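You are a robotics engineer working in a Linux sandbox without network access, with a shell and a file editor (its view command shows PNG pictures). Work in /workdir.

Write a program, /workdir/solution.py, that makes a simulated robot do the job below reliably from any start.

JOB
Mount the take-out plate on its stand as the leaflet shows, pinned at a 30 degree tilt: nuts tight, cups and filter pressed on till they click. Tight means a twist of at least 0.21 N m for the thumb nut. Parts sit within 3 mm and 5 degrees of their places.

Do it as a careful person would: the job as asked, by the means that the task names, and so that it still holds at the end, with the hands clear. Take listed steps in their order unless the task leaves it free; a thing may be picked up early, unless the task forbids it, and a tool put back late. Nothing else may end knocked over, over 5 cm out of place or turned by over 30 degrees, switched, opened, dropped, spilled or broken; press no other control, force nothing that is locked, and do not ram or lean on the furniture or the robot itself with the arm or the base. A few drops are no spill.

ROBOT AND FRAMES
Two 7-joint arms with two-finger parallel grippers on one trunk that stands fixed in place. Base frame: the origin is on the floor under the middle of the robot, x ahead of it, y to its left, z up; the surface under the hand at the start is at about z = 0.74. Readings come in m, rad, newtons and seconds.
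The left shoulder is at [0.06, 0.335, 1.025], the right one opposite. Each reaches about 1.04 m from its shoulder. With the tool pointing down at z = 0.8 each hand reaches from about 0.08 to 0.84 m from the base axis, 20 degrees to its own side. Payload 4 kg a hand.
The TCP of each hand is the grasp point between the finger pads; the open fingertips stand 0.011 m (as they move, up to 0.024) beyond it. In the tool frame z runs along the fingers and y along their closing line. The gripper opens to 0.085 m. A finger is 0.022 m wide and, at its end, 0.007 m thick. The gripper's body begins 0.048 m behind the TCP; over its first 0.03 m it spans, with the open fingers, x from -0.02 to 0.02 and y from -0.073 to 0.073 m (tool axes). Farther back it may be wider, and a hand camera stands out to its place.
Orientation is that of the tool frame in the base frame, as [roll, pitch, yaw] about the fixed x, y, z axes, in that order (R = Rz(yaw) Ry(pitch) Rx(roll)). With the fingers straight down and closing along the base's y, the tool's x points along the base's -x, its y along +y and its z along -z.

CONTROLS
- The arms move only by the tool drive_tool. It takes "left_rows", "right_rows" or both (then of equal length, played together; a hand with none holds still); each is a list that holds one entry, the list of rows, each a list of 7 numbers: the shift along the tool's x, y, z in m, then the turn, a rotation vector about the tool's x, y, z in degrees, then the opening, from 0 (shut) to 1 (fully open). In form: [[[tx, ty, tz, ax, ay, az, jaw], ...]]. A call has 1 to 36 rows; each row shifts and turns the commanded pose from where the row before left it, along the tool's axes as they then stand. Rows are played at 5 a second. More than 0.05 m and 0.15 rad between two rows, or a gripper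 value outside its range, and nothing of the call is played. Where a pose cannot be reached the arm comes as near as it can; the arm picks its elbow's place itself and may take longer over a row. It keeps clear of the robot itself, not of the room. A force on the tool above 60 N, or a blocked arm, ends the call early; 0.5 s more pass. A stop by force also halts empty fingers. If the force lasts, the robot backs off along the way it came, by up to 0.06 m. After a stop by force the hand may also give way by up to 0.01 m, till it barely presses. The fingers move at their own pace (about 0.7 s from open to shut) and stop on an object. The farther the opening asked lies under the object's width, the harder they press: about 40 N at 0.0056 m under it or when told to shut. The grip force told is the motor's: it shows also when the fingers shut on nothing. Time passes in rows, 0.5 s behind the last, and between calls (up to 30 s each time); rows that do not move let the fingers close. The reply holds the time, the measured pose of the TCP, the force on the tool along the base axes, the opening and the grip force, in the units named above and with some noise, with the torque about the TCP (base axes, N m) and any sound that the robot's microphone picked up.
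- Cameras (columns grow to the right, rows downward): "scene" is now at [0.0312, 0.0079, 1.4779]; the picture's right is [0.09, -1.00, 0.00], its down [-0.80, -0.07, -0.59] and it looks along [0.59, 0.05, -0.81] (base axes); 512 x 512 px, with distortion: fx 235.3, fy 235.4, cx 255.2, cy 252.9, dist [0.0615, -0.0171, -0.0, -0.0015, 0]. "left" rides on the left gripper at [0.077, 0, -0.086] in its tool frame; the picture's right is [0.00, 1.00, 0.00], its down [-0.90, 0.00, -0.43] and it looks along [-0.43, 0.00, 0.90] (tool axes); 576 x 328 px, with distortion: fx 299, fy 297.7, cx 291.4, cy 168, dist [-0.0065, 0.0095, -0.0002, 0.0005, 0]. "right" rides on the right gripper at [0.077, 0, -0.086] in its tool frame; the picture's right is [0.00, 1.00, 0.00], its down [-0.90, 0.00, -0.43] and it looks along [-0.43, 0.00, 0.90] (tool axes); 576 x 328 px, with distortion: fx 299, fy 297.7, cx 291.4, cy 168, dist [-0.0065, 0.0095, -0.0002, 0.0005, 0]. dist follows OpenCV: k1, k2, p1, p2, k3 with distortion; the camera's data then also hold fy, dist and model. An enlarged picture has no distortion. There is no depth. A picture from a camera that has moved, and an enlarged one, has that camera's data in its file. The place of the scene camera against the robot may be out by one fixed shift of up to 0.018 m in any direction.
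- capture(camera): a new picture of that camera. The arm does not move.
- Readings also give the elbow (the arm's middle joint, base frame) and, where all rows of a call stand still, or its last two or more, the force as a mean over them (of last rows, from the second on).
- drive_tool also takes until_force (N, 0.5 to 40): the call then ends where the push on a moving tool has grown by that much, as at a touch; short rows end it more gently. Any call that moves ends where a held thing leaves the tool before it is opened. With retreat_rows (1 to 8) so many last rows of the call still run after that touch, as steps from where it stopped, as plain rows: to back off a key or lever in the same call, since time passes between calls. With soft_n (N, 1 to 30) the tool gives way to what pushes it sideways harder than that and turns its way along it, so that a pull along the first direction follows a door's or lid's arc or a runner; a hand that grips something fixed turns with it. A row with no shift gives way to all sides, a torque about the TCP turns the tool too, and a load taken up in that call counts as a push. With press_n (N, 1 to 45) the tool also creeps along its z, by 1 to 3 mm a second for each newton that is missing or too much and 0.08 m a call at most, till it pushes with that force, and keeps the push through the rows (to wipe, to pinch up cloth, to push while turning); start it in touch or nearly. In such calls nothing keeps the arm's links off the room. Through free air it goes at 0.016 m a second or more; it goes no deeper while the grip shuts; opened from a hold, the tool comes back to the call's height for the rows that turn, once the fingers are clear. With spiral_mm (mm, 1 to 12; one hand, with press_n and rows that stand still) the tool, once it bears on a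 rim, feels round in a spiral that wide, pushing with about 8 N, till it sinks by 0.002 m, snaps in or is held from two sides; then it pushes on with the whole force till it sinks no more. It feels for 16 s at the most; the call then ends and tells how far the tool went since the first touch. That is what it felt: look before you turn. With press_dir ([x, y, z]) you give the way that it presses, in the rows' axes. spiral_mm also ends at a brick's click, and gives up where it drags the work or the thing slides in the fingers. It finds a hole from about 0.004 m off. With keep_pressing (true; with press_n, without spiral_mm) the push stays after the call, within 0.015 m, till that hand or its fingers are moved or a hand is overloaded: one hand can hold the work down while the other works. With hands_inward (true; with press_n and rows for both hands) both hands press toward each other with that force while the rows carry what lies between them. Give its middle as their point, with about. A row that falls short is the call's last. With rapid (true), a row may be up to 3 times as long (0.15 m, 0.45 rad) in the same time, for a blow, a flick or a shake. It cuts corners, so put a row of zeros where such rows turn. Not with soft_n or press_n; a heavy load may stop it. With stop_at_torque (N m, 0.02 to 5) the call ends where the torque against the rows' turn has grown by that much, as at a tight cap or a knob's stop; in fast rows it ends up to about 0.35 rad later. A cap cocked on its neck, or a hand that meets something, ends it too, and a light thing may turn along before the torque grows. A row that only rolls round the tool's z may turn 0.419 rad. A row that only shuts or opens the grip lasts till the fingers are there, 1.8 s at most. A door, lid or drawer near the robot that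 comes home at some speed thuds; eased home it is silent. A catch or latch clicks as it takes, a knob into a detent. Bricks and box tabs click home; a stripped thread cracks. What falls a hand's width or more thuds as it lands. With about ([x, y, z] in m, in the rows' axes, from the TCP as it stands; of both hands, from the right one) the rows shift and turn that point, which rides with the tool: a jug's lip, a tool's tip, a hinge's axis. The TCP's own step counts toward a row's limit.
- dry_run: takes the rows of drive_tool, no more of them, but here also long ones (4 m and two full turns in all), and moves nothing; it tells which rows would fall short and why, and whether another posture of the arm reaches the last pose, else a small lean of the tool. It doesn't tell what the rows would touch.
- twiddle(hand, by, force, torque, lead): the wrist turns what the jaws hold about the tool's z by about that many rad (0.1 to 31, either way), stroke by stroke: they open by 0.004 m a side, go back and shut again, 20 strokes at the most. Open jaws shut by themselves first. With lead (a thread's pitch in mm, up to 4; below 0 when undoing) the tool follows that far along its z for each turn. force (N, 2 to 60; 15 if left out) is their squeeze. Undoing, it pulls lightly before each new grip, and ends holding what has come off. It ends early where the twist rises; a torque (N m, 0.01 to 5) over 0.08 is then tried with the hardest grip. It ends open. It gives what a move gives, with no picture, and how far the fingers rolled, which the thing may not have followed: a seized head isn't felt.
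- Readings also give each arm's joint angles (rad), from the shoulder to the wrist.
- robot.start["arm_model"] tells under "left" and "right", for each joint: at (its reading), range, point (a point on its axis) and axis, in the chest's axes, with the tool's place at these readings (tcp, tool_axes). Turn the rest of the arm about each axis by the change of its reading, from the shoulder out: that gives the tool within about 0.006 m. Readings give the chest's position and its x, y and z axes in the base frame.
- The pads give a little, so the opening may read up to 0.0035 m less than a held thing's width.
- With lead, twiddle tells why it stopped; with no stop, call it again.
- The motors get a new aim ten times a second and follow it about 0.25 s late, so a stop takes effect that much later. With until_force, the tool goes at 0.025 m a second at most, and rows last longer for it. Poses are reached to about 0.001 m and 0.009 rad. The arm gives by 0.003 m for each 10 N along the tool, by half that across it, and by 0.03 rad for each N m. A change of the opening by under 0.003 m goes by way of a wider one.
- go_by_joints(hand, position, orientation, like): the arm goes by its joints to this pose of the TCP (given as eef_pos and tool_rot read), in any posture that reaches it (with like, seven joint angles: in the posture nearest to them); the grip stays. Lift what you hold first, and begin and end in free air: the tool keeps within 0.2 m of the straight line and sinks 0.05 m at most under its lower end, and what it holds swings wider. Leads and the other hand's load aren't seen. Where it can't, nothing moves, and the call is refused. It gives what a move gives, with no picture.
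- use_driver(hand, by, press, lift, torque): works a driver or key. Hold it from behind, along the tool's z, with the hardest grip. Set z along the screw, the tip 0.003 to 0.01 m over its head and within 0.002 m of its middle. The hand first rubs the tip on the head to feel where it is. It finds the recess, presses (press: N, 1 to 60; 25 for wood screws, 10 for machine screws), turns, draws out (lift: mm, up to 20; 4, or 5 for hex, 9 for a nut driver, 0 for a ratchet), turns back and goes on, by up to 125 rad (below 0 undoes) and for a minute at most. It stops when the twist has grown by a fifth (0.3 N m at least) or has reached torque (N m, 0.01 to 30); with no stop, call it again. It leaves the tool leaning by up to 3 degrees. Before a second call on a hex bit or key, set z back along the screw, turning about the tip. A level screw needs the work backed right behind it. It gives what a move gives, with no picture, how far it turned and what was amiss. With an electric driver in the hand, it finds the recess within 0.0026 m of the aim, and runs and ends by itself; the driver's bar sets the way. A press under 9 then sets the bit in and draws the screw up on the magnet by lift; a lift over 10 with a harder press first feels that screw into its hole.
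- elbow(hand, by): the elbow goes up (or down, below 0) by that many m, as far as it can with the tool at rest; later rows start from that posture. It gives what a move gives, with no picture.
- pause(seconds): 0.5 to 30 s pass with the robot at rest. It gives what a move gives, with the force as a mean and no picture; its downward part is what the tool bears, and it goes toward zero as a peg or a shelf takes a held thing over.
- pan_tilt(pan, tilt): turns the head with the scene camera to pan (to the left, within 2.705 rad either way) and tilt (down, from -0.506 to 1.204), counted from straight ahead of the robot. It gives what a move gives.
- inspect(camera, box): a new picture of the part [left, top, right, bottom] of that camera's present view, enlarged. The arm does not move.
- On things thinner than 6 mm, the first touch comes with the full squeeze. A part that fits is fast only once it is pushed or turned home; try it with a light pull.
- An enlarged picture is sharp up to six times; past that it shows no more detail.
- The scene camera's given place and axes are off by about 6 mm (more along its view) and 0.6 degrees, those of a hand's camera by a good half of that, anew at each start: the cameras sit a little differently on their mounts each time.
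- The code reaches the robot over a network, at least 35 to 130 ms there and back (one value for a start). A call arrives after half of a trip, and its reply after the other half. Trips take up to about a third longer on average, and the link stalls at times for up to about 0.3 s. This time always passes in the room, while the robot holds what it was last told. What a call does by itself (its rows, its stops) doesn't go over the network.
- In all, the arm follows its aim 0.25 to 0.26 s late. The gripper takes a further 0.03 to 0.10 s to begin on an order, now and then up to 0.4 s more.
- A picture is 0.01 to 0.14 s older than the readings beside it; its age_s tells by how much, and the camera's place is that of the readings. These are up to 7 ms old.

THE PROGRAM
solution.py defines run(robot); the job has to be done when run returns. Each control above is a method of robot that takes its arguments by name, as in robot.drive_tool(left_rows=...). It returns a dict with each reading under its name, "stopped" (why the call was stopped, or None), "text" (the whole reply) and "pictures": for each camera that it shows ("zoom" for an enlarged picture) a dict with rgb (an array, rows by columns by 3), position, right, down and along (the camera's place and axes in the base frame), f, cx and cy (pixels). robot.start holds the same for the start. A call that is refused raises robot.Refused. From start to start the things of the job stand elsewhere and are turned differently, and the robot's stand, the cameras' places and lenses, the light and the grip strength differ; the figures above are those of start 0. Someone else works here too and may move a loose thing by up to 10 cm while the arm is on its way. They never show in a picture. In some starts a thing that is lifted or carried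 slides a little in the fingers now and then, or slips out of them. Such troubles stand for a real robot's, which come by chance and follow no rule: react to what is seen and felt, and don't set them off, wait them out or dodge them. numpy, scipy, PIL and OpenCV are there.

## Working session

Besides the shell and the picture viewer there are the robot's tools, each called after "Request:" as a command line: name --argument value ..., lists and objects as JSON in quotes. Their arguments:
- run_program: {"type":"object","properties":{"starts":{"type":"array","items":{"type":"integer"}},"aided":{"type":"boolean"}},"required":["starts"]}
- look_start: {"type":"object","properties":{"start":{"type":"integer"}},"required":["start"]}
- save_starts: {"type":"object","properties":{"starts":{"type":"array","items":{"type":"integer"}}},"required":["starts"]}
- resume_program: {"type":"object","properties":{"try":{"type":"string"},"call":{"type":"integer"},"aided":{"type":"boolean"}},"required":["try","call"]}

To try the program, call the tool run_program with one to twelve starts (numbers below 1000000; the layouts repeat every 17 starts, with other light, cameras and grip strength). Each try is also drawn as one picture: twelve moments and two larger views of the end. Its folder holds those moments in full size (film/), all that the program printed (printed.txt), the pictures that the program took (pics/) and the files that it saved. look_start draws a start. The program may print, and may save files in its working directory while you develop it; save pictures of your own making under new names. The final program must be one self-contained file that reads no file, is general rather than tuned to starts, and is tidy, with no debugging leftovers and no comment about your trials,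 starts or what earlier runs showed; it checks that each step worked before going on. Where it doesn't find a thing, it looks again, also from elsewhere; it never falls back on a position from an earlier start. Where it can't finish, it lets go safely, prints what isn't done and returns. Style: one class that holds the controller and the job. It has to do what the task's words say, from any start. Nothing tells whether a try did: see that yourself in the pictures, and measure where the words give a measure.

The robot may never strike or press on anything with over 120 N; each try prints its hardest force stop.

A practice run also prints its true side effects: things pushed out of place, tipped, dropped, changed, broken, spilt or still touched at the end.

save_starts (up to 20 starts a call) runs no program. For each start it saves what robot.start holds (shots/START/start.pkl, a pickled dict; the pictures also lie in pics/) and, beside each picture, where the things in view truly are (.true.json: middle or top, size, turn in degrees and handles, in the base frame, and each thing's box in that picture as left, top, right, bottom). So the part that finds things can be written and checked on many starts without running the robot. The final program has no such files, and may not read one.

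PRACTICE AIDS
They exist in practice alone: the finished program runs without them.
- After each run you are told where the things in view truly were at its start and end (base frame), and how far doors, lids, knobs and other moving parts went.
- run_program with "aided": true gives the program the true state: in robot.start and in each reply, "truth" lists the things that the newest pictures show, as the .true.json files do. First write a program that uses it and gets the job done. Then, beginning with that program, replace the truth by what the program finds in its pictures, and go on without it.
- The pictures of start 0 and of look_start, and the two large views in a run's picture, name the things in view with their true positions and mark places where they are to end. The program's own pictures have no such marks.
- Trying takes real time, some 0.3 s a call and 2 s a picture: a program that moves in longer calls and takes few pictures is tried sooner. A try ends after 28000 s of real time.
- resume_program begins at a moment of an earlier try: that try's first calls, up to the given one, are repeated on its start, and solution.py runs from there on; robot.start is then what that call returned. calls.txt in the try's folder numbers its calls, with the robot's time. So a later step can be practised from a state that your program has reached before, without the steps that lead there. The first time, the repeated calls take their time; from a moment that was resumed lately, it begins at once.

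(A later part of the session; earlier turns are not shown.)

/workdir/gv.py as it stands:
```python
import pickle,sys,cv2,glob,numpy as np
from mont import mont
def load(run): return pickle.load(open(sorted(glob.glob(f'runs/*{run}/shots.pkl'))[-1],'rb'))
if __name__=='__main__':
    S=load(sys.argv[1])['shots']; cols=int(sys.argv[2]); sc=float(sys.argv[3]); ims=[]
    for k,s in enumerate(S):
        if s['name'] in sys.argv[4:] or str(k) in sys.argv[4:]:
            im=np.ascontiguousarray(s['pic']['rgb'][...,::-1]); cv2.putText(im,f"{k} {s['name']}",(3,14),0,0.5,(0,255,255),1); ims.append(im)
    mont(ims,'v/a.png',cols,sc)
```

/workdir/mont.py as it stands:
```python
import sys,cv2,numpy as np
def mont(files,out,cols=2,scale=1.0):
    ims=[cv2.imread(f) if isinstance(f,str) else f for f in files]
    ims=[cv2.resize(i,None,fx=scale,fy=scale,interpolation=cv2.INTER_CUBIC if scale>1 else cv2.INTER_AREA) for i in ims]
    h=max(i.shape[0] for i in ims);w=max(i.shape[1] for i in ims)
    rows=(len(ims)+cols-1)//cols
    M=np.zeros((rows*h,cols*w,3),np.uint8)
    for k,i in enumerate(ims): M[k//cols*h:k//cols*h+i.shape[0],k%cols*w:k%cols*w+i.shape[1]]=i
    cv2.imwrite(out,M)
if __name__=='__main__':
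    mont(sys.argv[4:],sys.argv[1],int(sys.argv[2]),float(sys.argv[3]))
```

```bash
cd /workdir; cat src/c_things.py; cat src/e_motion.py
```

```text
# ---------------------------------------------------------------- the things of the job

TABLE = 740.0
TILT = 30.0
PIVOT = shift(z=95)
GREEN_BOXES = [((-80, -170, 0), (60, 170, 12)), ((-75, -156, 12), (35, -140, 115)), ((-35, 140, 12), (35, 156, 115))]
CRADLE_BOXES = [((-26, -138, -14), (26, 138, 0)), ((-68, -168, -8), (14, -158, 16)),
                ((-20, 126, 0), (20, 138, 18)), ((-20, -138, 0), (20, -126, 18))]
BOLTS = shift(*grid((-62, 42), (-110, 110), (12,)).T)
KNOB = shift(30, 165, 89)
LEAFLET_LEAN = turn(Y, 28)


def cradle_on(stand, tilt):
    """The middle of the cradle's top face."""
    return stand @ PIVOT @ turn(Y, -tilt) @ shift(z=-4)


def stand_solids(stand, tilt):
    """The stand with its cradle and studs; the lever comes last."""
    cradle = cradle_on(stand, tilt)
    return ([block(stand, *box) for box in GREEN_BOXES] + [block(cradle, *box) for box in CRADLE_BOXES]
            + [drum(cradle @ shift(y=y), 4, 0, 21) for y in (-42, 42)]
            + [drum(stand @ bolt, 5, 0, 5) for bolt in BOLTS]
            + [drum(cradle @ shift(0, 165, -4) @ turn(Y, 20), 12.5, -12, 112)])


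def round_kind(name, colour, profile, grip, width, mark, bore=0.0):
    """A round part: it is gripped between two heights, and its colour shows most at the height of its mark."""
    return SimpleNamespace(name=name, colour=colour, profile=profile, grip=grip, width=width, mark=mark, bore=bore,
                           length=profile[-1][0], radius=max(r for _, r in profile))


PIN = round_kind("index pin", "red", ((0, 3), (2, 4), (25, 4), (25, 10.3), (53, 10.3)), (25, 53), 20, 39)
NUT = round_kind("thumb nut", "brass", ((0, 8), (5, 8), (5, 13.5), (16.5, 13.5)), (5, 16.5), 28, 10, bore=4.2)
DOWEL = round_kind("dowel", "grey", ((0, 3), (2, 4), (19, 4), (19, 7), (34.5, 7)), (19, 34.5), 14, 33)
FILTER = round_kind("filter", "blue", ((0, 11), (26, 11), (28, 9)), (2, 26), 22, 14)
CUP = round_kind("cup", "black", ((0, 8), (10, 8), (12.5, 10.5), (16, 8), (19.5, 10.5), (22, 8.3), (27, 11)),
                 (10, 27), 20.5, 14)
PLATE = SimpleNamespace(name="plate", grip=(0, 8), width=54, mark=8, length=8)
PLATE_RIM = np.array([(27, -58), (27, 58), (50, 86), (50, 119), (-50, 119), (-50, 86),
                      (-27, 58), (-27, -58), (-50, -86), (-50, -119), (50, -119), (50, -86)], float)
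NIPPLES = np.vstack([(0, 0, 12), grid((-35, 0, 35), (-103, 103), (12,))])


def part_solids(kind, pose):
    if kind is PLATE:
        ends = [block(pose @ turn(Z, end), (-half, start, 0), (half, 119, 8))
                for end in (0, 180) for half, start in ((27, 0), (39, 64), (50, 78))]
        return ends + [drum(pose @ shift(*p), r, -4, top) for p in NIPPLES for r, top in ((8, 0), (4, 10))]
    return [drum(pose, kind.profile[1][1], 0, kind.length), drum(pose, kind.radius, kind.grip[0], kind.length)]


# ---------------------------------------------------------------- the controller and the job

class Job:
    """One arm works at a time, while the other waits to its side."""

    def __init__(self, robot):
        self.robot, self.state = robot, robot.start
        chest = placed(1000 * np.array(self.state["chest position"]),
                       Rotation.from_matrix(np.transpose(self.state["chest axes"])))
        self.arms = {hand: make_arm(self.state["arm_model"][hand], chest, self.tool(hand)) for hand in HANDS}
        self.mounts = dict.fromkeys(HANDS, CAMERA_MOUNT)
        self.hand, self.aim, self.opening, self.held = HANDS[0], self.tool(HANDS[0]), FULL_GAP, None
        self.stand, self.tilt, self.leaflet = None, 0.0, None
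        self.loose, self.fitted, self.trays = [], [], []

    # ------------------------------------------------------------ readings and plain moves

    def tool(self, hand=None):
        hand = hand or self.hand
        return placed(1000 * np.array(self.state[hand + "_eef_pos"]),
                      Rotation.from_euler("xyz", self.state[hand + "_tool_rot"]))

    def angles(self, hand=None):
        return np.array(self.state[(hand or self.hand) + "_joint angles"])

    def gap(self, hand=None):
        return 1000 * self.state[(hand or self.hand) + "_finger_gap"]

    def command(self, control, **arguments):
        """Calls a control that moves the robot, and tells why it stopped, if it did."""
        try:
            self.state = getattr(self.robot, control)(**arguments)
        except self.robot.Refused as refusal:
            raise RuntimeError(f"the robot refused a move ({refusal})") from refusal
        return self.state["stopped"]

    def drive(self, steps, **options):
        rows = [[*map(float, step[:3] / 1000), *map(float, np.degrees(step[3:])), float(self.opening / FULL_GAP)]
                for step in steps]
        return self.command("drive_tool", **{self.hand + "_rows": [rows]}, **options)

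    def open_to(self, gap):
        self.opening = min(gap, FULL_GAP)
        self.drive(np.zeros((1, 6)))

    def go(self, pose, angles=None):
        """One move by the joints; without angles, in the posture that the arm has."""
        if angles is None:
            angles = solve_joints(self.arms[self.hand], pose, self.angles())
        yaw = np.arctan2(pose[Y, X], pose[X, X])
        rest = turn(Z, -np.degrees(yaw)) @ pose
        orientation = [np.arctan2(-rest[Y, Z], rest[Y, Y]), np.arctan2(-rest[Z, X], rest[X, X]), yaw]
        stopped = self.command("go_by_joints", hand=self.hand, position=(pose[:3, 3] / 1000).tolist(),
                               orientation=[float(a) for a in orientation], like=angles.tolist())
        self.aim = pose
        if stopped or norm(self.tool()[:3, 3] - pose[:3, 3]) > 10:
            raise RuntimeError(f"the arm did not arrive ({stopped})")

    # ------------------------------------------------------------ moves through the room

    def solids(self, floor=0.0, but=None):
        """Everything known in the room, with the table raised by floor."""
        solids = [HEAD_POLE, block(np.eye(4), (-3000, -3000, 0), (3000, 3000, TABLE + floor))]
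        if self.stand is not None:
            solids += [block(self.stand, (420, -2000, 0), (900, 2000, 2000))] + stand_solids(self.stand, self.tilt)
        if self.leaflet is not None:
            solids.append(self.leaflet)
        return solids

    def room_along(self, hand, first, last, solids):
        """The least clearance of the arm and its load on the straight way between two postures."""
        frames = joint_frames(self.arms[hand], np.linspace(first, last, int(abs(last - first).max() / 0.02) + 2))
        balls = hand_balls(self.gap(hand))
        other = HANDS[hand == HANDS[0]]
        waiting = joint_frames(self.arms[other], self.angles(other))
        solids = solids + [drum(shift(*p), 55, -55, 55) for p in link_points(waiting)] + [drum(waiting[7], 100, -310, 25)]
        return min(clearance(frames[7], balls, solids).min(), distance(link_points(frames), solids).min() - 65)

    def route(self, goal):
        """Postures that lead to the goal clear of everything known."""
        arm, start, solids = self.arms[self.hand], self.angles(), self.solids(floor=40)
        nodes = [start, goal]
        for angles in (start, goal, (start + goal) / 2):
            tool = joint_frames(arm, angles)[7]
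            inward = unit((arm.shoulder - tool[:3, 3]) * (1, 1, 0))
            for away in (70 * UP, -70 * tool[:3, Z], 160 * UP + 40 * inward, 260 * UP + 140 * inward):
                nodes.append(solve_joints(arm, shift(*away) @ tool, angles))
        room = [self.room_along(self.hand, node, node, solids) for node in nodes]
        queue, reached = [(0.0, True, [0])], set()
        while queue:
            cost, checked, way = heapq.heappop(queue)
            here = way[-1]
            if here in reached:
                continue
            if not checked:
                least = self.room_along(self.hand, nodes[way[-2]], nodes[here], solids)
                if least > min(12, room[way[-2]] - 2, room[here] - 2):
                    tight = max(0, 15 - least) / 4 * norm(nodes[here] - nodes[way[-2]])
                    heapq.heappush(queue, (cost + tight, True, way))
            elif here == 1:
                return [nodes[k] for k in way[1:]]
            else:
                reached.add(here)
                for k, node in enumerate(nodes):
                    if k == 1 or room[k] > 4:
                        heapq.heappush(queue, (cost + 0.5 + norm(node - nodes[here]), False, way + [k]))
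        raise RuntimeError("there is no clear way for the arm")

    def travel(self, pose, angles):
        """Goes to a pose in legs so short that the robot keeps to the way that was checked."""
        arm, legs = self.arms[self.hand], self.route(angles)
        while legs:
            tools = joint_frames(arm, np.linspace(self.angles(), legs[0], 15))[7]
            path = tools[:, :3, 3]
            if (norm(path - np.linspace(path[0], path[-1], 15), axis=1).max() > 150
                    or path[:, Z].min() < path[[0, -1], Z].min() - 30):
                legs.insert(0, (self.angles() + legs[0]) / 2)
            else:
                self.go(tools[-1] if len(legs) > 1 else pose, legs.pop(0))

    def park(self):
        arm = self.arms[self.hand]
        side = np.sign(arm.shoulder[Y])
        poses = shift(*arm.shoulder + (130, 340 * side, 115)) @ turn(Z, np.arange(0, 360, 30)) @ turn(Y, 180)
        angles, cost = postures(arm, poses, self.angles())
        if norm(self.tool()[:3, 3] - poses[0, :3, 3]) > 20:
            self.travel(poses[cost.argmin()], angles[cost.argmin()])

    def use(self, hand):
        if hand != self.hand:
            self.park()
            self.hand, self.aim, self.opening = hand, self.tool(hand), min(self.gap(hand), FULL_GAP)

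    def viewpoint(self, hand, target, reach, slope, unlike=()):
        """The cost, tool pose and posture of the best view of a point, other than the given ones."""
        azimuth, slopes, roll = grid(range(0, 360, 30), (10, 25, 38, 50, 62), range(0, 360, 30)).T
        cameras = shift(*target) @ turn(Z, azimuth) @ turn(Y, 180 - slopes) @ turn(Z, roll) @ shift(z=-reach)
        tools = cameras @ inv(self.mounts[hand])
        angles, cost = postures(self.arms[hand], tools, self.angles(hand))
        cost += abs(slopes - slope) / 25 + angle_between(tools[:, :3, Z], -UP) / 120 + 0.8 * (hand != self.hand)
        cost += 6 * hidden(target + 14 * grid((-1, 1), (-1, 1), (0,))[:, None], cameras[:, :3, 3], self.solids()).mean(0)
        for other in unlike:
            cost += np.maximum(0, 45 - angle_between(cameras[:, :3, Z], other[:3, Z])) / 12
            cost += np.maximum(0, 70 - angle_between(cameras[:, :3, X], other[:3, X])) / 70
        cost[clearance(tools, hand_balls(self.gap(hand)), self.solids(floor=40)) < 20] = np.inf
        best = cost.argmin()
        return cost[best], tools[best], angles[best]
```

```bash
cd /workdir; cat src/d_vision.py
```

```text
# ---------------------------------------------------------------- pictures

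GAMMA = 2.2


def make_view(picture, camera, covers=()):
    """An undistorted picture with its camera's pose; the covers are solids that stand in its way."""
    focal = np.array([picture["f"], picture.get("fy", picture["f"])])
    centre = np.array([picture["cx"], picture["cy"]]) - 0.5
    matrix = np.array([[focal[0], 0, centre[0]], [0, focal[1], centre[1]], [0, 0, 1]])
    rgb = cv2.undistort(np.asarray(picture["rgb"], np.uint8), matrix, np.array(picture.get("dist", [0] * 5), float))
    light = cv2.GaussianBlur((np.float32(rgb) / 255) ** GAMMA, (0, 0), 0.7)
    view = SimpleNamespace(light=light, rgb=255 * light ** (1 / GAMMA), focal=focal, centre=centre, camera=camera)
    view.clear = np.pad(np.float32(~covered_by(view, covers))[3:-3, 3:-3], 3)
    return view


def project(view, points):
    local = carry(inv(view.camera), points)
    return local[..., :2] / np.maximum(local[..., 2:], 1) * view.focal + view.centre


def pixels_per_mm(view, points):
    return view.focal[0] / np.maximum(carry(inv(view.camera), points)[..., Z], 1)


def rays(view, pixels):
    flat = (pixels - view.centre) / view.focal
    return unit(np.concatenate([flat, np.ones_like(flat[..., :1])], -1) @ view.camera[:3, :3].T)


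def at_height(view, pixels, height):
    """The points that the pixels show, were they that high over the table."""
    ray = rays(view, pixels)
    return view.camera[:3, 3] + ray * (TABLE + height - view.camera[Z, 3]) / np.minimum(ray[..., 2:], -1e-3)


def sample(image, pixels):
    flat = pixels.reshape(-1, pixels.shape[-2], 2).astype(np.float32)
    values = cv2.remap(np.asarray(image, np.float32), flat, None, cv2.INTER_LINEAR)
    return values.reshape(pixels.shape[:-1] + image.shape[2:])


def covered_by(view, solids, margin=0.0):
    """Where the solids, grown by the margin, lie in the picture."""
    mask = np.zeros(view.rgb.shape[:2], np.uint8)
    rim = turn(Z, np.arange(15, 360, 30))[:, :3, X]
    for solid in solids:
        ring = np.sign(rim) * (solid.half - solid.rounding) + rim * (solid.rounding + margin)
        height = (solid.half[Z] + margin) * UP
        points = carry(solid.pose, np.vstack(np.linspace(ring - height, ring + height, 5)))
        points = points[carry(inv(view.camera), points)[:, Z] > 10]
        if len(points) > 2:
            cv2.fillConvexPoly(mask, cv2.convexHull(np.int32(16 * project(view, points))), 1, shift=4)
    return mask > 0


def greenness(view):
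    red, green, blue = np.log(np.moveaxis(view.rgb, -1, 0) + 12)
    return green - (red + blue) / 2


def match(template, pose, reach, swing):
    """Slides and turns a pose till the template fits best; also gives the score.

    The template lists a view, an image made of it, and the points that should lie where that image is high.
    """
    x, y, yaw = grid(*[np.linspace(-1, 1, 13)] * 3).T
    for scale in (1, 0.3, 0.1):
        poses = pose @ shift(x * reach * scale, y * reach * scale) @ turn(Z, yaw * swing * scale)
        score = 0
        for view, image, points in template:
            blur = min((reach * scale / 15 + 1.5) * pixels_per_mm(view, pose[:3, 3]), 20)
            image = cv2.GaussianBlur(np.float32(image * view.clear), (0, 0), blur)
            score = score + sample(image, project(view, carry(poses, points))).mean(1)
        pose = poses[score.argmax()]
    return pose, score.max()


# ---------------------------------------------------------------- edges, and poses fitted to them

def line(first, last, count):
    """Points of an edge, each followed by the edge's direction."""
    points = np.linspace(first, last, count + 2)
    return np.hstack([points[1:-1], unit(np.diff(points, axis=0))[1:]])


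def circle(pose, radius, count=24):
    rim = pose @ turn(Z, np.arange(count) * 360 / count) @ shift(x=radius)
    return np.hstack([rim[:, :3, 3], rim[:, :3, Y]])


RIM = circle(np.eye(4), 1)


def carry_edges(pose, edges):
    return np.hstack([carry(pose, edges[:, :3]), edges[:, 3:] @ pose[:3, :3].T])


def box_edges(low, high, bevel, eye):
    """The outline of a box with rounded edges."""
    edges, middle = [np.zeros((0, 6))], np.add(low, high) / 2
    for a, b in itertools.combinations(grid(*zip(low, high)), 2):
        outward = np.sign(a - middle) * (a == b)
        if np.count_nonzero(outward) == 2 and np.sum((eye - a) * outward > 0) == 1:
            graze = unit(np.cross(b - a, eye - a))
            inset = bevel * (graze * np.sign(graze @ outward) - outward)
            edges.append(line(a + inset, b + inset, int(norm(b - a) / 7)))
    return np.vstack(edges)


def revolved(profile, eye):
    """The rims and the outline that the eye sees of a round body with this (height, radius) profile."""
    heights, radii = np.transpose(profile)
    edges = [RIM * (r, r, 0, 1, 1, 1) + (0, 0, z, 0, 0, 0) for z, r in profile]
    for (z0, r0), (z1, r1) in zip(profile, profile[1:]):
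        facing = (r0 + (r1 - r0) * (eye[Z] - z0) / max(z1 - z0, 0.1)) / max(norm(eye[:2]), 0.1)
        if z1 - z0 > 3 and abs(facing) < 1:
            side = line((r0, 0, z0), (r1, 0, z1), int((z1 - z0) / 2))
            edges += [carry_edges(pose, side)
                      for pose in turn(Z, np.degrees(np.arctan2(eye[Y], eye[X]) + np.arccos(facing) * np.array([-1, 1])))]
    edges = np.vstack(edges)
    way = edges[:, :3] + unit(eye - edges[:, :3]) * np.linspace(0.7, 7, 30)[:, None, None] ** 2
    return edges[~(np.hypot(way[..., X], way[..., Y]) < np.interp(way[..., Z], heights, radii, 0, 0) - 0.05).any(0)]


def seen_from(pose, outline, eye):
    """An outline given in its own frame, for an eye in the frame that the pose is given in."""
    return carry_edges(pose, outline(carry(inv(pose), eye)))


def cradle_outline(eye):
    return np.vstack([box_edges(*box, 0.3, eye) for box in CRADLE_BOXES[:2]])


def stand_outline(tilt, eye):
    edges = [box_edges(*box, bevel, eye) for box, bevel in zip(GREEN_BOXES, (0, 0.5, 3))]
    edges[1:] = [upright[upright[:, Z] > 15] for upright in edges[1:]]
    edges += [circle(PIVOT @ turn(Y, -mark) @ shift(-55, y) @ turn(X, 90), 4.3, 10)
              for mark in (0, 30, 60) for y in (-156, -140)]
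    edges += [seen_from(bolt, partial(revolved, ((0, 6.4), (4.6, 6.4))), eye)[::2] for bolt in BOLTS]
    return np.vstack(edges + [seen_from(cradle_on(np.eye(4), tilt), cradle_outline, eye)])


def plate_outline(eye):
    edges = [circle(shift(0, y, 8), radius, 12) for y, radius in ((-73, 4.2), (-42, 4.5), (42, 4.5), (73, 4.2))]
    for a, b in zip(PLATE_RIM, np.roll(PLATE_RIM, -1, axis=0)):
        edges.append(line((*a, 8), (*b, 8), int(norm(b - a) / 5)))
    edges += [seen_from(shift(*p), partial(revolved, ((0, 4), (9, 4))), eye)[::3] for p in NIPPLES]
    return np.vstack(edges)


def part_outline(kind, eye):
    if kind is PLATE:
        return plate_outline(eye)
    ends = [z for z, facing in ((0, eye[Z] < 0), (kind.length, eye[Z] > kind.length)) if facing and kind.bore]
    return np.vstack([revolved(kind.profile, eye)] + [circle(shift(z=z), kind.bore, 12) for z in ends])


def in_sight(view, edges, solids):
    clear = sample(view.clear, project(view, edges[:, :3])) > 0.99
    return edges[clear & ~hidden(edges[:, :3], view.camera[:3, 3], solids)]


def find_edges(view, edges, reach):
    """For each model edge, the plane through the camera and the nearest strong edge seen, and its strength."""
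    if not len(edges):
        return np.zeros((0, 3)), np.zeros(0)
    pixels = project(view, edges[:, :3])
    along = unit(project(view, edges[:, :3] + 0.1 * edges[:, 3:]) - pixels)
    across = along[:, ::-1] * (1, -1)
    span = np.clip(reach * pixels_per_mm(view, edges[:, :3]), 1.5, 60)[:, None]
    steps = np.arange(-np.ceil(span.max()) - 1, np.ceil(span.max()) + 1.1, 0.5)
    probes = pixels[:, None] + across[:, None] * steps[:, None]
    profile = sum(sample(view.light, probes + k * along[:, None]) for k in (-1.5, 0, 1.5)) / 3
    slope = norm(profile[:, 2:] - profile[:, :-2], axis=2)
    before, here, after, steps = slope[:, :-2], slope[:, 1:-1], slope[:, 2:], steps[2:-2]
    level = 255 * (profile[:, 2:-2].mean(2) + 1e-4) ** (1 / GAMMA)
    contrast = here * 255 / GAMMA * (level / 255) ** (1 - GAMMA) / (level + 60) * (here >= np.maximum(before, after)) * (abs(steps) <= span)
    best = np.arange(len(edges)), (np.sqrt(contrast) * np.exp(-0.5 * (steps / span) ** 2)).argmax(1)
    fine = (before - after)[best] / np.minimum((before - 2 * here + after)[best], -1e-6) / 4
    found = pixels + across * (steps[best[1]] + np.clip(fine, -0.5, 0.5))[:, None]
    strength = np.clip(contrast[best] / 0.06 - 0.3, 0, 1) * (sample(view.clear, found) > 0.99)
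    return unit(np.cross(rays(view, found), rays(view, found + along))), strength


def edge_equations(view, edges, reach):
    """The planes of the edges found, how far the model's points miss them, and weights against strays."""
    normals, strength = find_edges(view, edges, reach)
    miss = ((edges[:, :3] - view.camera[:3, 3]) * normals).sum(1)
    return normals, miss, strength / (1 + (miss / max(reach / 3, 0.3)) ** 2)


def leverage(pose, points, normals):
    """How far points move along the normals for a small step of the pose that they ride with."""
    normals = normals @ pose[:3, :3]
    return np.hstack([normals, np.cross(carry(inv(pose), points), normals)])


def fit(views, outline, pose, spread, reaches, solids=()):
    """Fits a pose to the edges in the views; spread tells how far it may stray along and about its own axes.

    Also gives the share of the model's edges that were found.
    """
    first, stiffness = pose, np.diag(1 / np.r_[spread[:3], np.radians(spread[3:])] ** 2)
    for reach in reaches:
        matrix, pull, weights = stiffness, stiffness @ to_step(inv(first) @ pose), []
        for view in views:
            edges = in_sight(view, seen_from(pose, outline, view.camera[:3, 3]), solids)
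            normals, miss, weight = edge_equations(view, edges, reach)
            jacobian = leverage(pose, edges[:, :3], normals)
            weighted = jacobian.T * weight * 4 / reach ** 2
            matrix, pull = matrix + weighted @ jacobian, pull + weighted @ miss
            weights.extend(weight)
        pose = pose @ from_step(-np.linalg.solve(matrix, pull))
    return pose, np.sum(weights) / (len(weights) + 5)


def fit_mount(views, tools, stand, tilt, spread):
    """Fits a hand camera's mount, and the stand's pose with it, to views from several tool poses."""
    first, mount = stand, CAMERA_MOUNT
    stiffness = np.diag(1 / np.r_[spread[:3], np.radians(spread[3:]), [3] * 3, [0.002] * 3] ** 2)
    for reach in (14, 14, 10, 10, 7, 7, 5, 3, 2, 2, 1.5, 1, 1, 1):
        matrix, weights = stiffness, []
        pull = stiffness @ np.r_[to_step(inv(first) @ stand), to_step(inv(CAMERA_MOUNT) @ mount)]
        for view, tool in zip(views, tools):
            view.camera = tool @ mount
            edges = seen_from(stand, partial(stand_outline, tilt), view.camera[:3, 3])
            edges = in_sight(view, edges, stand_solids(stand, tilt))
            normals, miss, weight = edge_equations(view, edges, reach)
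            jacobian = np.hstack([leverage(stand, edges[:, :3], normals), -leverage(view.camera, edges[:, :3], normals)])
            weighted = jacobian.T * weight * 4 / reach ** 2
            matrix, pull = matrix + weighted @ jacobian, pull + weighted @ miss
            weights.extend(weight)
        step = -np.linalg.solve(matrix, pull)
        stand, mount = stand @ from_step(step[:6]), mount @ from_step(step[6:])
    return mount, stand, np.mean(weights)


# ---------------------------------------------------------------- finding things

def match_stand(views, stand, reach, swing):
    """The stand's rough pose from where the pictures are green, and how well it matches."""
    frame = np.vstack([grid(np.linspace(-77, 57, 8), np.linspace(-167, 167, 14), (12,)),
                       grid((-72, -20, 32), (-156, -140), (30, 70, 112)), grid((-32, 32), (140, 156), (30, 70, 112))])
    around = np.vstack([grid((-84, 64), np.linspace(-170, 170, 12), (12,)), grid(np.linspace(-80, 60, 10), (-174, 174), (12,)),
                        grid((-23, 23), np.linspace(-135, 135, 10), (91,))])
    template = []
    for view, (points, sign) in itertools.product(views, ((frame, 1), (around, -1))):
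        seen = ~hidden(points, carry(inv(stand), view.camera[:3, 3]), stand_solids(np.eye(4), 0))
        template.append((view, sign * (greenness(view) > 0.35) / len(views), points[seen]))
    return match(template, stand, reach, swing)


def spot_stand(view):
    """The stand, if one of the picture's green patches has its shape."""
    _, _, stats, centres = cv2.connectedComponentsWithStats(np.uint8(greenness(view) > 0.35))
    found = [(None, 0.5)]
    for k in 1 + np.argsort(-stats[1:, cv2.CC_STAT_AREA])[:3]:
        x, y, _ = at_height(view, centres[k], 25)
        found.append(match_stand([view], shift(x, y, TABLE) @ turn(Z, np.degrees(np.arctan2(y, x))), 80, 50))
    return max(found, key=lambda pair: pair[1])[0]


def spot_leaflet(view, stand):
    """The leaflet's foot, from the pattern of green drawings on it."""
    drawings = [(150, 215), (48, 215), (-18, 220), (-150, 207), (180, 112), (52, 120), (-18, 112), (-150, 120),
                (100, 33), (-96, 27), (-25, 50), (-165, 20)]
    blanks = [(y, z) for y in range(-200, 201, 100) for z in (170, 280)] + [(180, 50), (25, 50), (100, 245), (-90, 220)]
    green = greenness(view)
    green = (green > np.median(green) + 0.1) & ~covered_by(view, stand_solids(stand, 0), 8)
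    template = [(view, sign * green, carry(LEAFLET_LEAN, np.insert(points, 0, 0, axis=1)))
                for points, sign in ((drawings, 1), (blanks, -1))]
    found = [match(template, stand @ shift(x, y), 70, 35) for x, y in grid((100, 200, 300), range(-300, 301, 120))]
    return max([(None, 0.3)] + found, key=lambda pair: pair[1])[0]


def sort_colours(view, stand, fixtures):
    """Gives the view a mask for each colour, judged against the table's, outside the known fixtures."""
    rows, columns = np.indices(view.clear.shape)
    view.ground = carry(inv(stand), at_height(view, np.stack([columns, rows], -1), 0))
    x, y = view.ground[..., X], view.ground[..., Y]
    free = (view.clear > 0) & ~covered_by(view, fixtures, 2) & (x > -260) & (x < 380) & (abs(y) < 660)
    tone = np.log(view.rgb + 2)
    middle = free & (x > -190) & (x < 320) & (abs(y) < 580) & (abs(greenness(view)) < 0.2) & (view.rgb.max(2) > 45)
    samples = tone[middle] if middle.any() else tone.reshape(-1, 3)
    warmth = samples[:, 0] - samples[:, 2]
    red, green, blue = np.moveaxis(tone - np.median(samples[warmth >= np.median(warmth)], 0), -1, 0)
    bright, cool, leafy = (red + green + blue) / 3, blue - red, green - (red + blue) / 2
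    grey = (abs(leafy + 0.04) < 0.11) & (bright > -0.7) & (cool < 0.55) & ((cool > 0.11) | (view.rgb.min(2) > 245))
    masks = dict(table=(abs(leafy) < 0.06) & (abs(cool) < 0.1) & (bright > -0.8) & (bright < 0.4) & ~grey, grey=grey,
                 black=(bright < -0.7) & (abs(leafy + 0.06) < 0.16) & (cool > 0.11) & (cool < 0.6),
                 brass=(cool < np.where(view.rgb[..., 0] > 245, -0.05, -0.35)) & (leafy > -0.05) & (red > green - 0.15),
                 blue=(cool > 0.7) & (blue > green + 0.15), red=(red - green > 0.5) & (leafy < -0.15))
    view.colours = {name: mask & free for name, mask in masks.items()}
    view.free, view.tones = free, (bright, cool, leafy)


def spots(view, colour, least, most):
    """The pixels at the middles of patches of a colour whose half width, in mm, is within the bounds."""
    mask = np.uint8(view.colours[colour])
    cv2.drawContours(mask, cv2.findContours(mask, cv2.RETR_EXTERNAL, cv2.CHAIN_APPROX_SIMPLE)[0], -1, 1, cv2.FILLED)
    depth = cv2.distanceTransform(mask, cv2.DIST_L2, 5)
    inside = np.argwhere(mask)[:, ::-1]
    peaks = np.argwhere((depth > 2) & (depth == cv2.dilate(depth, np.ones((7, 7)))))
    found = []
    for row, column in sorted(peaks, key=lambda peak: -depth[tuple(peak)]):
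        middle = np.array([column, row], float)
        scale = pixels_per_mm(view, at_height(view, middle, 20))
        if least < depth[row, column] / scale < most and all(norm(middle - other) > 1.2 * most * scale for other in found):
            for _ in range(3):
                middle = inside[norm(inside - middle, axis=1) < 1.15 * most * scale].mean(0)
            away = norm(inside - middle, axis=1) / (most * scale)
            if np.sum((away > 1.3) & (away < 1.64)) < 0.35 * np.pi * (most * scale) ** 2:
                found.append(middle)
    return np.reshape(found, (-1, 2))


def part_spots(view, kind):
    return spots(view, kind.colour, 0.58 * kind.radius, 1.4 * kind.radius)


def spot_plate(view):
    """The plate's rough pose, if the picture has brass spots in the pattern of its nipples."""
    points = at_height(view, spots(view, "brass", 4, 11), 26)
    found = [(None, 4.0)]
    for middle, end in itertools.permutations(points, 2):
        if abs(norm(end - middle) - 103) < 10:
            pose = pointing(middle - 14 * UP, end - middle) @ turn(Y, -90) @ turn(Z, 90)
            miss = norm(carry(pose, NIPPLES)[:, None, :2] - points[:, :2], axis=2).min(1)
            found.append((pose, np.exp(-(miss / 12) ** 2).sum()))
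    return max(found, key=lambda pair: pair[1])[0]


def crossing(views, pixels):
    """The point nearest to the rays through one pixel of each view, and how far it is from them."""
    eyes = np.array([view.camera[:3, 3] for view in views])
    across = np.array([np.eye(3) - np.outer(rays(view, p), rays(view, p)) for view, p in zip(views, pixels)])
    point = np.linalg.lstsq(across.sum(0), np.einsum("nij,nj->i", across, eyes), rcond=None)[0]
    return point, norm(np.einsum("nij,nj->ni", across, point - eyes), axis=1).max()


def colour_fit(view, kind, pose):
    """How much more of the part's colour lies just inside its outline than just outside."""
    shape = np.zeros(view.clear.shape, np.uint8)
    rims = [project(view, carry(pose, RIM[:, :3] * r + z * UP)) for z, r in kind.profile if r > 5]
    for pair in zip(rims, rims[1:]):
        cv2.fillConvexPoly(shape, cv2.convexHull(np.int32(16 * np.vstack(pair))), 1, shift=4)
    band = cv2.getStructuringElement(cv2.MORPH_ELLIPSE, [2 * round(1.5 * pixels_per_mm(view, pose[:3, 3])) + 1] * 2)
    inner, outer = shape > cv2.erode(shape, band), shape < cv2.dilate(shape, band)
    shares = [np.sum(view.colours[kind.colour] & zone) / (np.sum(view.free & zone) + 5) for zone in (inner, outer)]
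    return shares[0] - shares[1]


def fit_part(views, kind, pose, spread, reaches, solids=()):
    """Fits a part, turning it about its mark."""
    down = shift(z=-kind.mark)
    pose, share = fit(views, partial(seen_from, down, partial(part_outline, kind)), pose @ inv(down), spread, reaches, solids)
    return pose @ down, share


def guess_part(views, kind, point, solids):
    """Tries a round part standing, upside down and lying at a point; gives the best pose and its score."""
    found = []
    for axis in [UP, -UP] + list(turn(Z, np.arange(0, 360, 20))[:, :3, X]):
        mark = kind.mark if axis[Z] > 0 else min(kind.mark, np.mean(kind.grip))
        spread = (4, 4, 4, 0.3, 0.3, 0.01) if axis[Z] else (4, 4, 4, 15, 2, 0.01)
        pose, share = fit_part(views, kind, pointing(point - mark * axis, axis), spread, (5, 4, 3, 3, 2, 2, 1.5, 1, 1), solids)
        found.append((pose, share, np.mean([colour_fit(view, kind, pose) for view in views])))
    return found
```

```bash
cd /workdir; cat lab.py; cat gather.py; cat t_part.py; cat t_part2.py
```

```text
import glob,pickle,time,sys
exec(''.join(open(f).read() for f in sorted(glob.glob('src/[a-d]_*.py'))))
from mont import mont
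from gv import load
np.set_printoptions(precision=2,suppress=True,linewidth=170)
def rd(r,h): return placed(1000*np.array(r[h+'_eef_pos']),Rotation.from_euler('xyz',r[h+'_tool_rot']))
def sv(s,mount=None):
    p=s['pic']
    if s['cam']=='scene': return make_view(p,placed(1000*np.array(p['position']),Rotation.from_matrix(np.column_stack([p['right'],p['down'],p['along']]))),[])
    T=rd(s['state'],s['cam']); b=finger_solids(T,1000*s['state'][s['cam']+'_finger_gap'])
    v=make_view(p,T@(CAMERA_MOUNT if mount is None else mount[s['cam']]),b); v.tool=T; return v
def dd(a,b):
    s=to_step(inv(a)@b); return np.r_[s[:3],np.degrees(s[3:])]
def bgr(v): return np.ascontiguousarray(v.rgb[...,::-1].astype(np.uint8))
RUNS=[0,1,2,4,7,8,9,10,11,12,13,14,16]
def world(k,D):
    t=[t for t in D['things'] if t['name']=='leaflet'][0]; L=shift(t['centre'][0]*1e3,t['centre'][1]*1e3,740)@turn(Z,t['yaw']+90)@shift(-96)
    return stand_solids(D['stand'],0)[1:]+[block(L@LEAFLET_LEAN,(-8,-218,-5),(12,218,310))]
COL=dict(table=(120,140,150),grey=(255,255,255),black=(255,0,255),brass=(0,200,255),blue=(255,80,0),red=(0,0,255))
def labels(v):
    im=bgr(v)//4
    for n,m in v.colours.items(): im[m]=COL.get(n,(0,255,0))
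    return im

import pickle, time
class Gather(Job):
    def __init__(s,robot):
        super().__init__(robot); s.shots=[]; s.log=open('log.txt','w'); s.things={}; s.note(robot.start)
    def note(s,r):
        for t in r.get('truth') or []: s.things[(t['name'],tuple(np.round(t['centre'],2)))]=t
    def command(s,c,**a):
        t=s.state['time']; r=super().command(c,**a)
        print(c,s.hand,s.state['time'],round(s.state['time']-t,1),np.round(s.angles()-a['like'],2) if 'like' in a else '',np.round(s.angles(),2),r,file=s.log,flush=True); return r
    def snap(s,name,cam=None,box=None,**kw):
        cam=cam or s.hand
        r=s.robot.capture(camera=cam) if box is None else s.robot.inspect(camera=cam,box=box)
        pic=dict(r['pictures'][cam if box is None else 'zoom']); s.note(r)
        s.shots.append(dict(pic=pic,name=name,cam=cam,state={k:v for k,v in s.state.items() if k!='pictures'},truth=r.get('truth'),**kw))
    def look(s,target,reach,slope,unlike=(),hands=HANDS):
        o={h:s.viewpoint(h,target,reach,slope,unlike) for h in hands}; h=min(o,key=lambda h:o[h][0])
        print('look',np.round(target),{k:round(v[0],1) for k,v in o.items()},file=s.log)
        if not np.isfinite(o[h][0]): return None
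        s.use(h); s.travel(*o[h][1:]); return s.tool()@CAMERA_MOUNT
    def run(s):
        s.park(); s.use('right'); s.park()
        pan=s.state['head pan, tilt'][0]; s.command('pan_tilt',pan=pan,tilt=0.8); s.snap('scene','scene'); s.snap('scenezoom','scene',[146,146,366,366])
        c=[t for t in s.things.values() if t['name']=='tilt cradle'][0]
        s.stand=shift(c['pivot'][0]*1e3,c['pivot'][1]*1e3,740)@turn(Z,np.degrees(np.arctan2(c['axis'][0],-c['axis'][1])))
        s.leaflet=block(s.stand,(150,-300,0),(420,300,270))
        for t in s.things.values():
            if t['name']=='leaflet': s.leaflet=block(shift(*np.array(t['centre'])*1e3)@turn(Z,t['yaw']),(-210,-97,-133),(210,97,133))
        for h,side in (('right',-1),('left',1)):
            seen=[]
            for k in range(4):
                T=s.look(carry(s.stand,(-10,0,118)),310,38,seen,[h])
                if T is not None: seen.append(T); s.snap('calib')
            for p in ((-80,350*side,5),(130,350*side,5),(-130*side,0,5)):
                if s.look(carry(s.stand,p),360,10) is not None: s.snap('survey')
            n={}
            for t in sorted(s.things.values(),key=lambda t:-(t.get('tilt') or 0)):
                p=np.array(t['centre'])*1e3; kind=t['name'].split()[-1]
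                if kind not in (('cup','plate') if side>0 else ('nut','dowel','pin','filter')) or n.get(kind,0)>=4: continue
                n[kind]=n.get(kind,0)+1; seen=[]
                for k in range(2):
                    T=s.look(p,260 if kind=='plate' else 215,30,seen)
                    if T is None: continue
                    seen.append(T); s.snap('look',thing=t,k=k)
                    if kind!='plate': s.snap('zoom',box=[196,114,388,223],thing=t,k=k)
        s.park()
def run(robot):
    g=Gather(robot)
    try: g.run()
    finally: pickle.dump(dict(shots=g.shots,stand=g.stand,things=list(g.things.values()),start={k:v for k,v in robot.start.items()}),open('shots.pkl','wb'))
from lab import *
M=pickle.load(open('mounts.pkl','rb')); K=dict(cup=CUP,nut=NUT,dowel=DOWEL,pin=PIN,filter=FILTER,plate=PLATE); R=[]
which=sys.argv[1]
for k in RUNS:
    D=load(f'01[01]_start{k}'); S=[s for s in D['shots'] if s['name']==which]; W=world(k,D)
    for a,b in zip(S[::2],S[1::2]):
        t=a['thing']; kind=K[t['name'].split()[-1]]; V=[sv(s,M[k]) for s in (a,b)]; c=np.array(t['centre'])*1e3
        if len(sys.argv)>2 and t['name'].split()[-1] not in sys.argv[2:]: continue
        for v in V: sort_colours(v,D['stand'],W)
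        t0=time.time()
        if kind is PLATE:
            P=[spot_plate(v) for v in V]; P0=[p for p in P if p is not None][0]
            P1,q=fit(V,plate_outline,P0,(10,10,10,4,4,5),(8,6,4,3,2,1.5,1,1),W); print(k,'plate',[p is not None for p in P],carry(P1,(0,0,11))-c,round(float(angle_between(P1[:3,2],UP)),1),t['tilt'],round(q,2)); continue
        cr=[crossing(V,p) for p in itertools.product(*[part_spots(v,kind) for v in V])]; cr=[(p,e) for p,e in cr if e<4 and 0<p[2]-740<60]
        if not cr: print(k,kind.name,'none',c); continue
        p,e=min(cr,key=lambda x:norm(x[0]-c)); F=guess_part(V,kind,p,W)
        R.append(dict(k=k,kind=kind.name,c=c,tilt=t['tilt'],p=p,e=e,F=F,L=kind.length,t=time.time()-t0))
pickle.dump(R,open(f'parts_{which}.pkl','wb'))
from lab import *
for which in sys.argv[1:]:
  R=pickle.load(open(f'parts_{which}.pkl','rb')); print('==',which,np.mean([r['t'] for r in R]))
  for kind in sorted({r['kind'] for r in R}):
    rows=[]
    for r in R:
        if r['kind']!=kind: continue
        tl=np.array([angle_between(f[0][:3,2],UP) for f in r['F']]); sc=np.array([f[1:] for f in r['F']]); tot=sc.sum(1); right=abs(tl-r['tilt'])<30
        b=np.where(right,tot,-9).argmax(); P=r['F'][b][0]; other=np.array([angle_between(f[0][:3,2],P[:3,2])>30 for f in r['F']]); o=np.where(other,tot,-9).argmax()
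        err=carry(P,(0,0,r['L']/2))-r['c']; rows.append(np.r_[err,tl[b]-r['tilt'],sc[b],sc[b]-sc[other].max(0),tot[b]-tot[o],r['e']])
        if tot[b]-tot[o]<0.06 or norm(err)>1.8: print('   !',r['k'],r['c'],r['tilt'],rows[-1],round(tl[o]))
    rows=np.array(rows); print(kind,len(rows)); print('  mean',rows.mean(0)); print('  std ',rows.std(0)); print('  min ',rows.min(0))
```

View /workdir/start0/pics/000_scene.png

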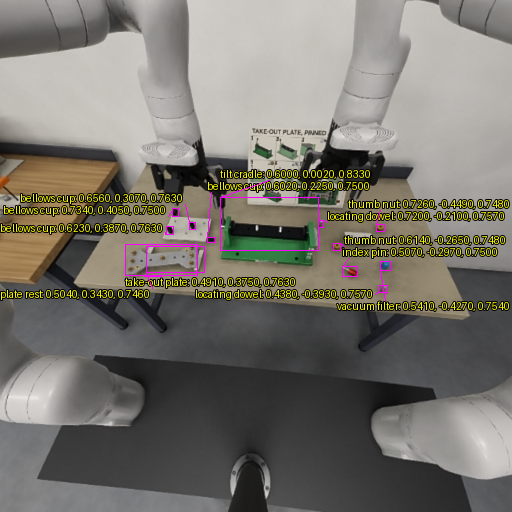

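```bash
cd /workdir; cat truths.py; python truths.py | head -60; cat mont.py gv.py
```

```text
import json,sys
def truth(s):
    seen={}
    for c in ['scene','left','right']:
        d=json.load(open(f'shots/{s}/pics/000_{c}.true.json'))
        for t in d['things']:
            seen[(t['name'],tuple(t.get('centre',t.get('top'))))]=t
    return sorted(seen.values(), key=lambda t:t['name'])
if __name__=='__main__':
  for s in range(17):
    print('---',s)
    for t in truth(s):
        if 'moves' in t: print('  ',t['name'],t['centre'],t['handles'],t['axis'],t['pivot'],t['now'])
        else: print('  ',t['name'],t['centre'],t['yaw'],t['tilt'], t['size'] if t['name'] not in ('bellows cup','thumb nut','locating dowel','index pin','vacuum filter','take-out plate','plate rest') else '')
--- 0
   bellows cup [0.623, 0.387, 0.763] -90.0 0 
   bellows cup [0.734, 0.405, 0.75] 96.0 90 
   bellows cup [0.656, 0.307, 0.763] 101.0 0 
   bellows cup [0.808, 0.242, 0.753] 85.0 0 
   bellows cup [0.602, 0.225, 0.75] 9.0 90 
   bellows cup [0.693, 0.19, 0.753] 159.0 0 
   index pin [0.507, -0.297, 0.75] 154.0 90 
   locating dowel [0.438, -0.393, 0.757] 22.0 0 
   locating dowel [0.72, -0.21, 0.757] -126.0 0 
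   plate rest [0.504, 0.343, 0.746] -90.0 0 
   take-out plate [0.491, 0.375, 0.763] 102.0 0 
   thumb nut [0.614, -0.265, 0.748] 172.0 0 
   thumb nut [0.726, -0.449, 0.748] -11.0 0 
   tilt cradle [0.6, 0.002, 0.833] [[0.63, 0.165, 0.92]] [0.0, -1.0, 0.0] [0.6, 0.0, 0.835] -0.0
   vacuum filter [0.541, -0.427, 0.754] -139.0 0 
--- 1
   bellows cup [0.61, 0.477, 0.753] 99.0 0 
   bellows cup [0.673, 0.427, 0.753] 40.0 0 
   bellows cup [0.52, 0.375, 0.753] -139.0 0 
   bellows cup [0.689, 0.354, 0.753] 176.0 0 
   bellows cup [0.517, 0.284, 0.753] 125.0 0 
   bellows cup [0.635, 0.26, 0.763] -90.0 0 
   cup board [0.605, 0.32, 0.749] -90.0 0 [0.17, 0.12, 0.018]
   index pin [0.435, -0.26, 0.75] -174.0 90 
   locating dowel [0.678, -0.211, 0.757] -74.0 0 
   locating dowel [0.538, -0.253, 0.757] 62.0 0 
   plate rest [0.435, 0.33, 0.746] -90.0 0 
   take-out plate [0.393, 0.389, 0.762] 91.0 5 
   thumb nut [0.482, -0.392, 0.748] -78.0 0 
   thumb nut [0.597, -0.477, 0.748] 10.0 0 
   tilt cradle [0.55, 0.002, 0.833] [[0.58, 0.165, 0.92]] [0.0, -1.0, 0.0] [0.55, 0.0, 0.835] -0.0
   vacuum filter [0.447, -0.445, 0.754] -91.0 0 
--- 2
   bellows cup [0.783, -0.13, 0.753] 14.0 0 
   bellows cup [0.797, -0.285, 0.763] 154.0 0 
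   bellows cup [0.699, -0.428, 0.753] 52.0 0 
   bellows cup [0.823, -0.499, 0.753] 87.0 0 
   bellows cup [0.664, -0.454, 0.753] -15.0 0 
   bellows cup [0.726, -0.393, 0.763] 36.0 0 
   index pin [0.319, -0.603, 0.75] 145.0 90 
   locating dowel [0.29, -0.888, 0.757] -179.0 0 
   plate rest [0.607, -0.17, 0.746] -134.0 0 
   take-out plate [0.607, -0.17, 0.763] -134.0 0 
   thumb nut [0.385, -0.743, 0.748] 145.0 0 
   tilt cradle [0.496, -0.494, 0.833] [[0.633, -0.4, 0.92]] [-0.71, -0.71, 0.0] [0.495, -0.495, 0.835] -0.0
   vacuum filter [0.149, -0.603, 0.754] -122.0 0 
--- 3
   bellows cup [0.479, 0.405, 0.753] -20.0 0 
   bellows cup [0.567, 0.432, 0.753] -91.0 0 
   bellows cup [0.53, 0.301, 0.763] 8.0 0 
   bellows cup [0.679, 0.328, 0.753] -169.0 0 
   bellows cup [0.432, 0.207, 0.753] 90.0 0 
   bellows cup [0.732, 0.272, 0.753] 52.0 0 
   cup board [0.555, 0.32, 0.749] -90.0 0 [0.17, 0.12, 0.018]
   index pin [0.338, -0.241, 0.75] -157.0 90 
   locating dowel [0.493, -0.359, 0.757] 63.0 0 
   locating dowel [0.607, -0.209, 0.757] -7.0 0 
   plate rest [0.38, 0.374, 0.746] -100.0 0 
   take-out plate [0.38, 0.374, 0.763] -100.0 0 
import sys,cv2,numpy as np
def mont(files,out,cols=2,scale=1.0):
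    ims=[cv2.imread(f) if isinstance(f,str) else f for f in files]
    ims=[cv2.resize(i,None,fx=scale,fy=scale,interpolation=cv2.INTER_CUBIC if scale>1 else cv2.INTER_AREA) for i in ims]
    h=max(i.shape[0] for i in ims);w=max(i.shape[1] for i in ims)
    rows=(len(ims)+cols-1)//cols
    M=np.zeros((rows*h,cols*w,3),np.uint8)
    for k,i in enumerate(ims): M[k//cols*h:k//cols*h+i.shape[0],k%cols*w:k%cols*w+i.shape[1]]=i
    cv2.imwrite(out,M)
if __name__=='__main__':
    mont(sys.argv[4:],sys.argv[1],int(sys.argv[2]),float(sys.argv[3]))
import pickle,sys,cv2,glob,numpy as np
from mont import mont
def load(run): return pickle.load(open(sorted(glob.glob(f'runs/*{run}/shots.pkl'))[-1],'rb'))
if __name__=='__main__':
    S=load(sys.argv[1])['shots']; cols=int(sys.argv[2]); sc=float(sys.argv[3]); ims=[]
    for k,s in enumerate(S):
        if s['name'] in sys.argv[4:] or str(k) in sys.argv[4:]:
            im=np.ascontiguousarray(s['pic']['rgb'][...,::-1]); cv2.putText(im,f"{k} {s['name']}",(3,14),0,0.5,(0,255,255),1); ims.append(im)
    mont(ims,'v/a.png',cols,sc)
```

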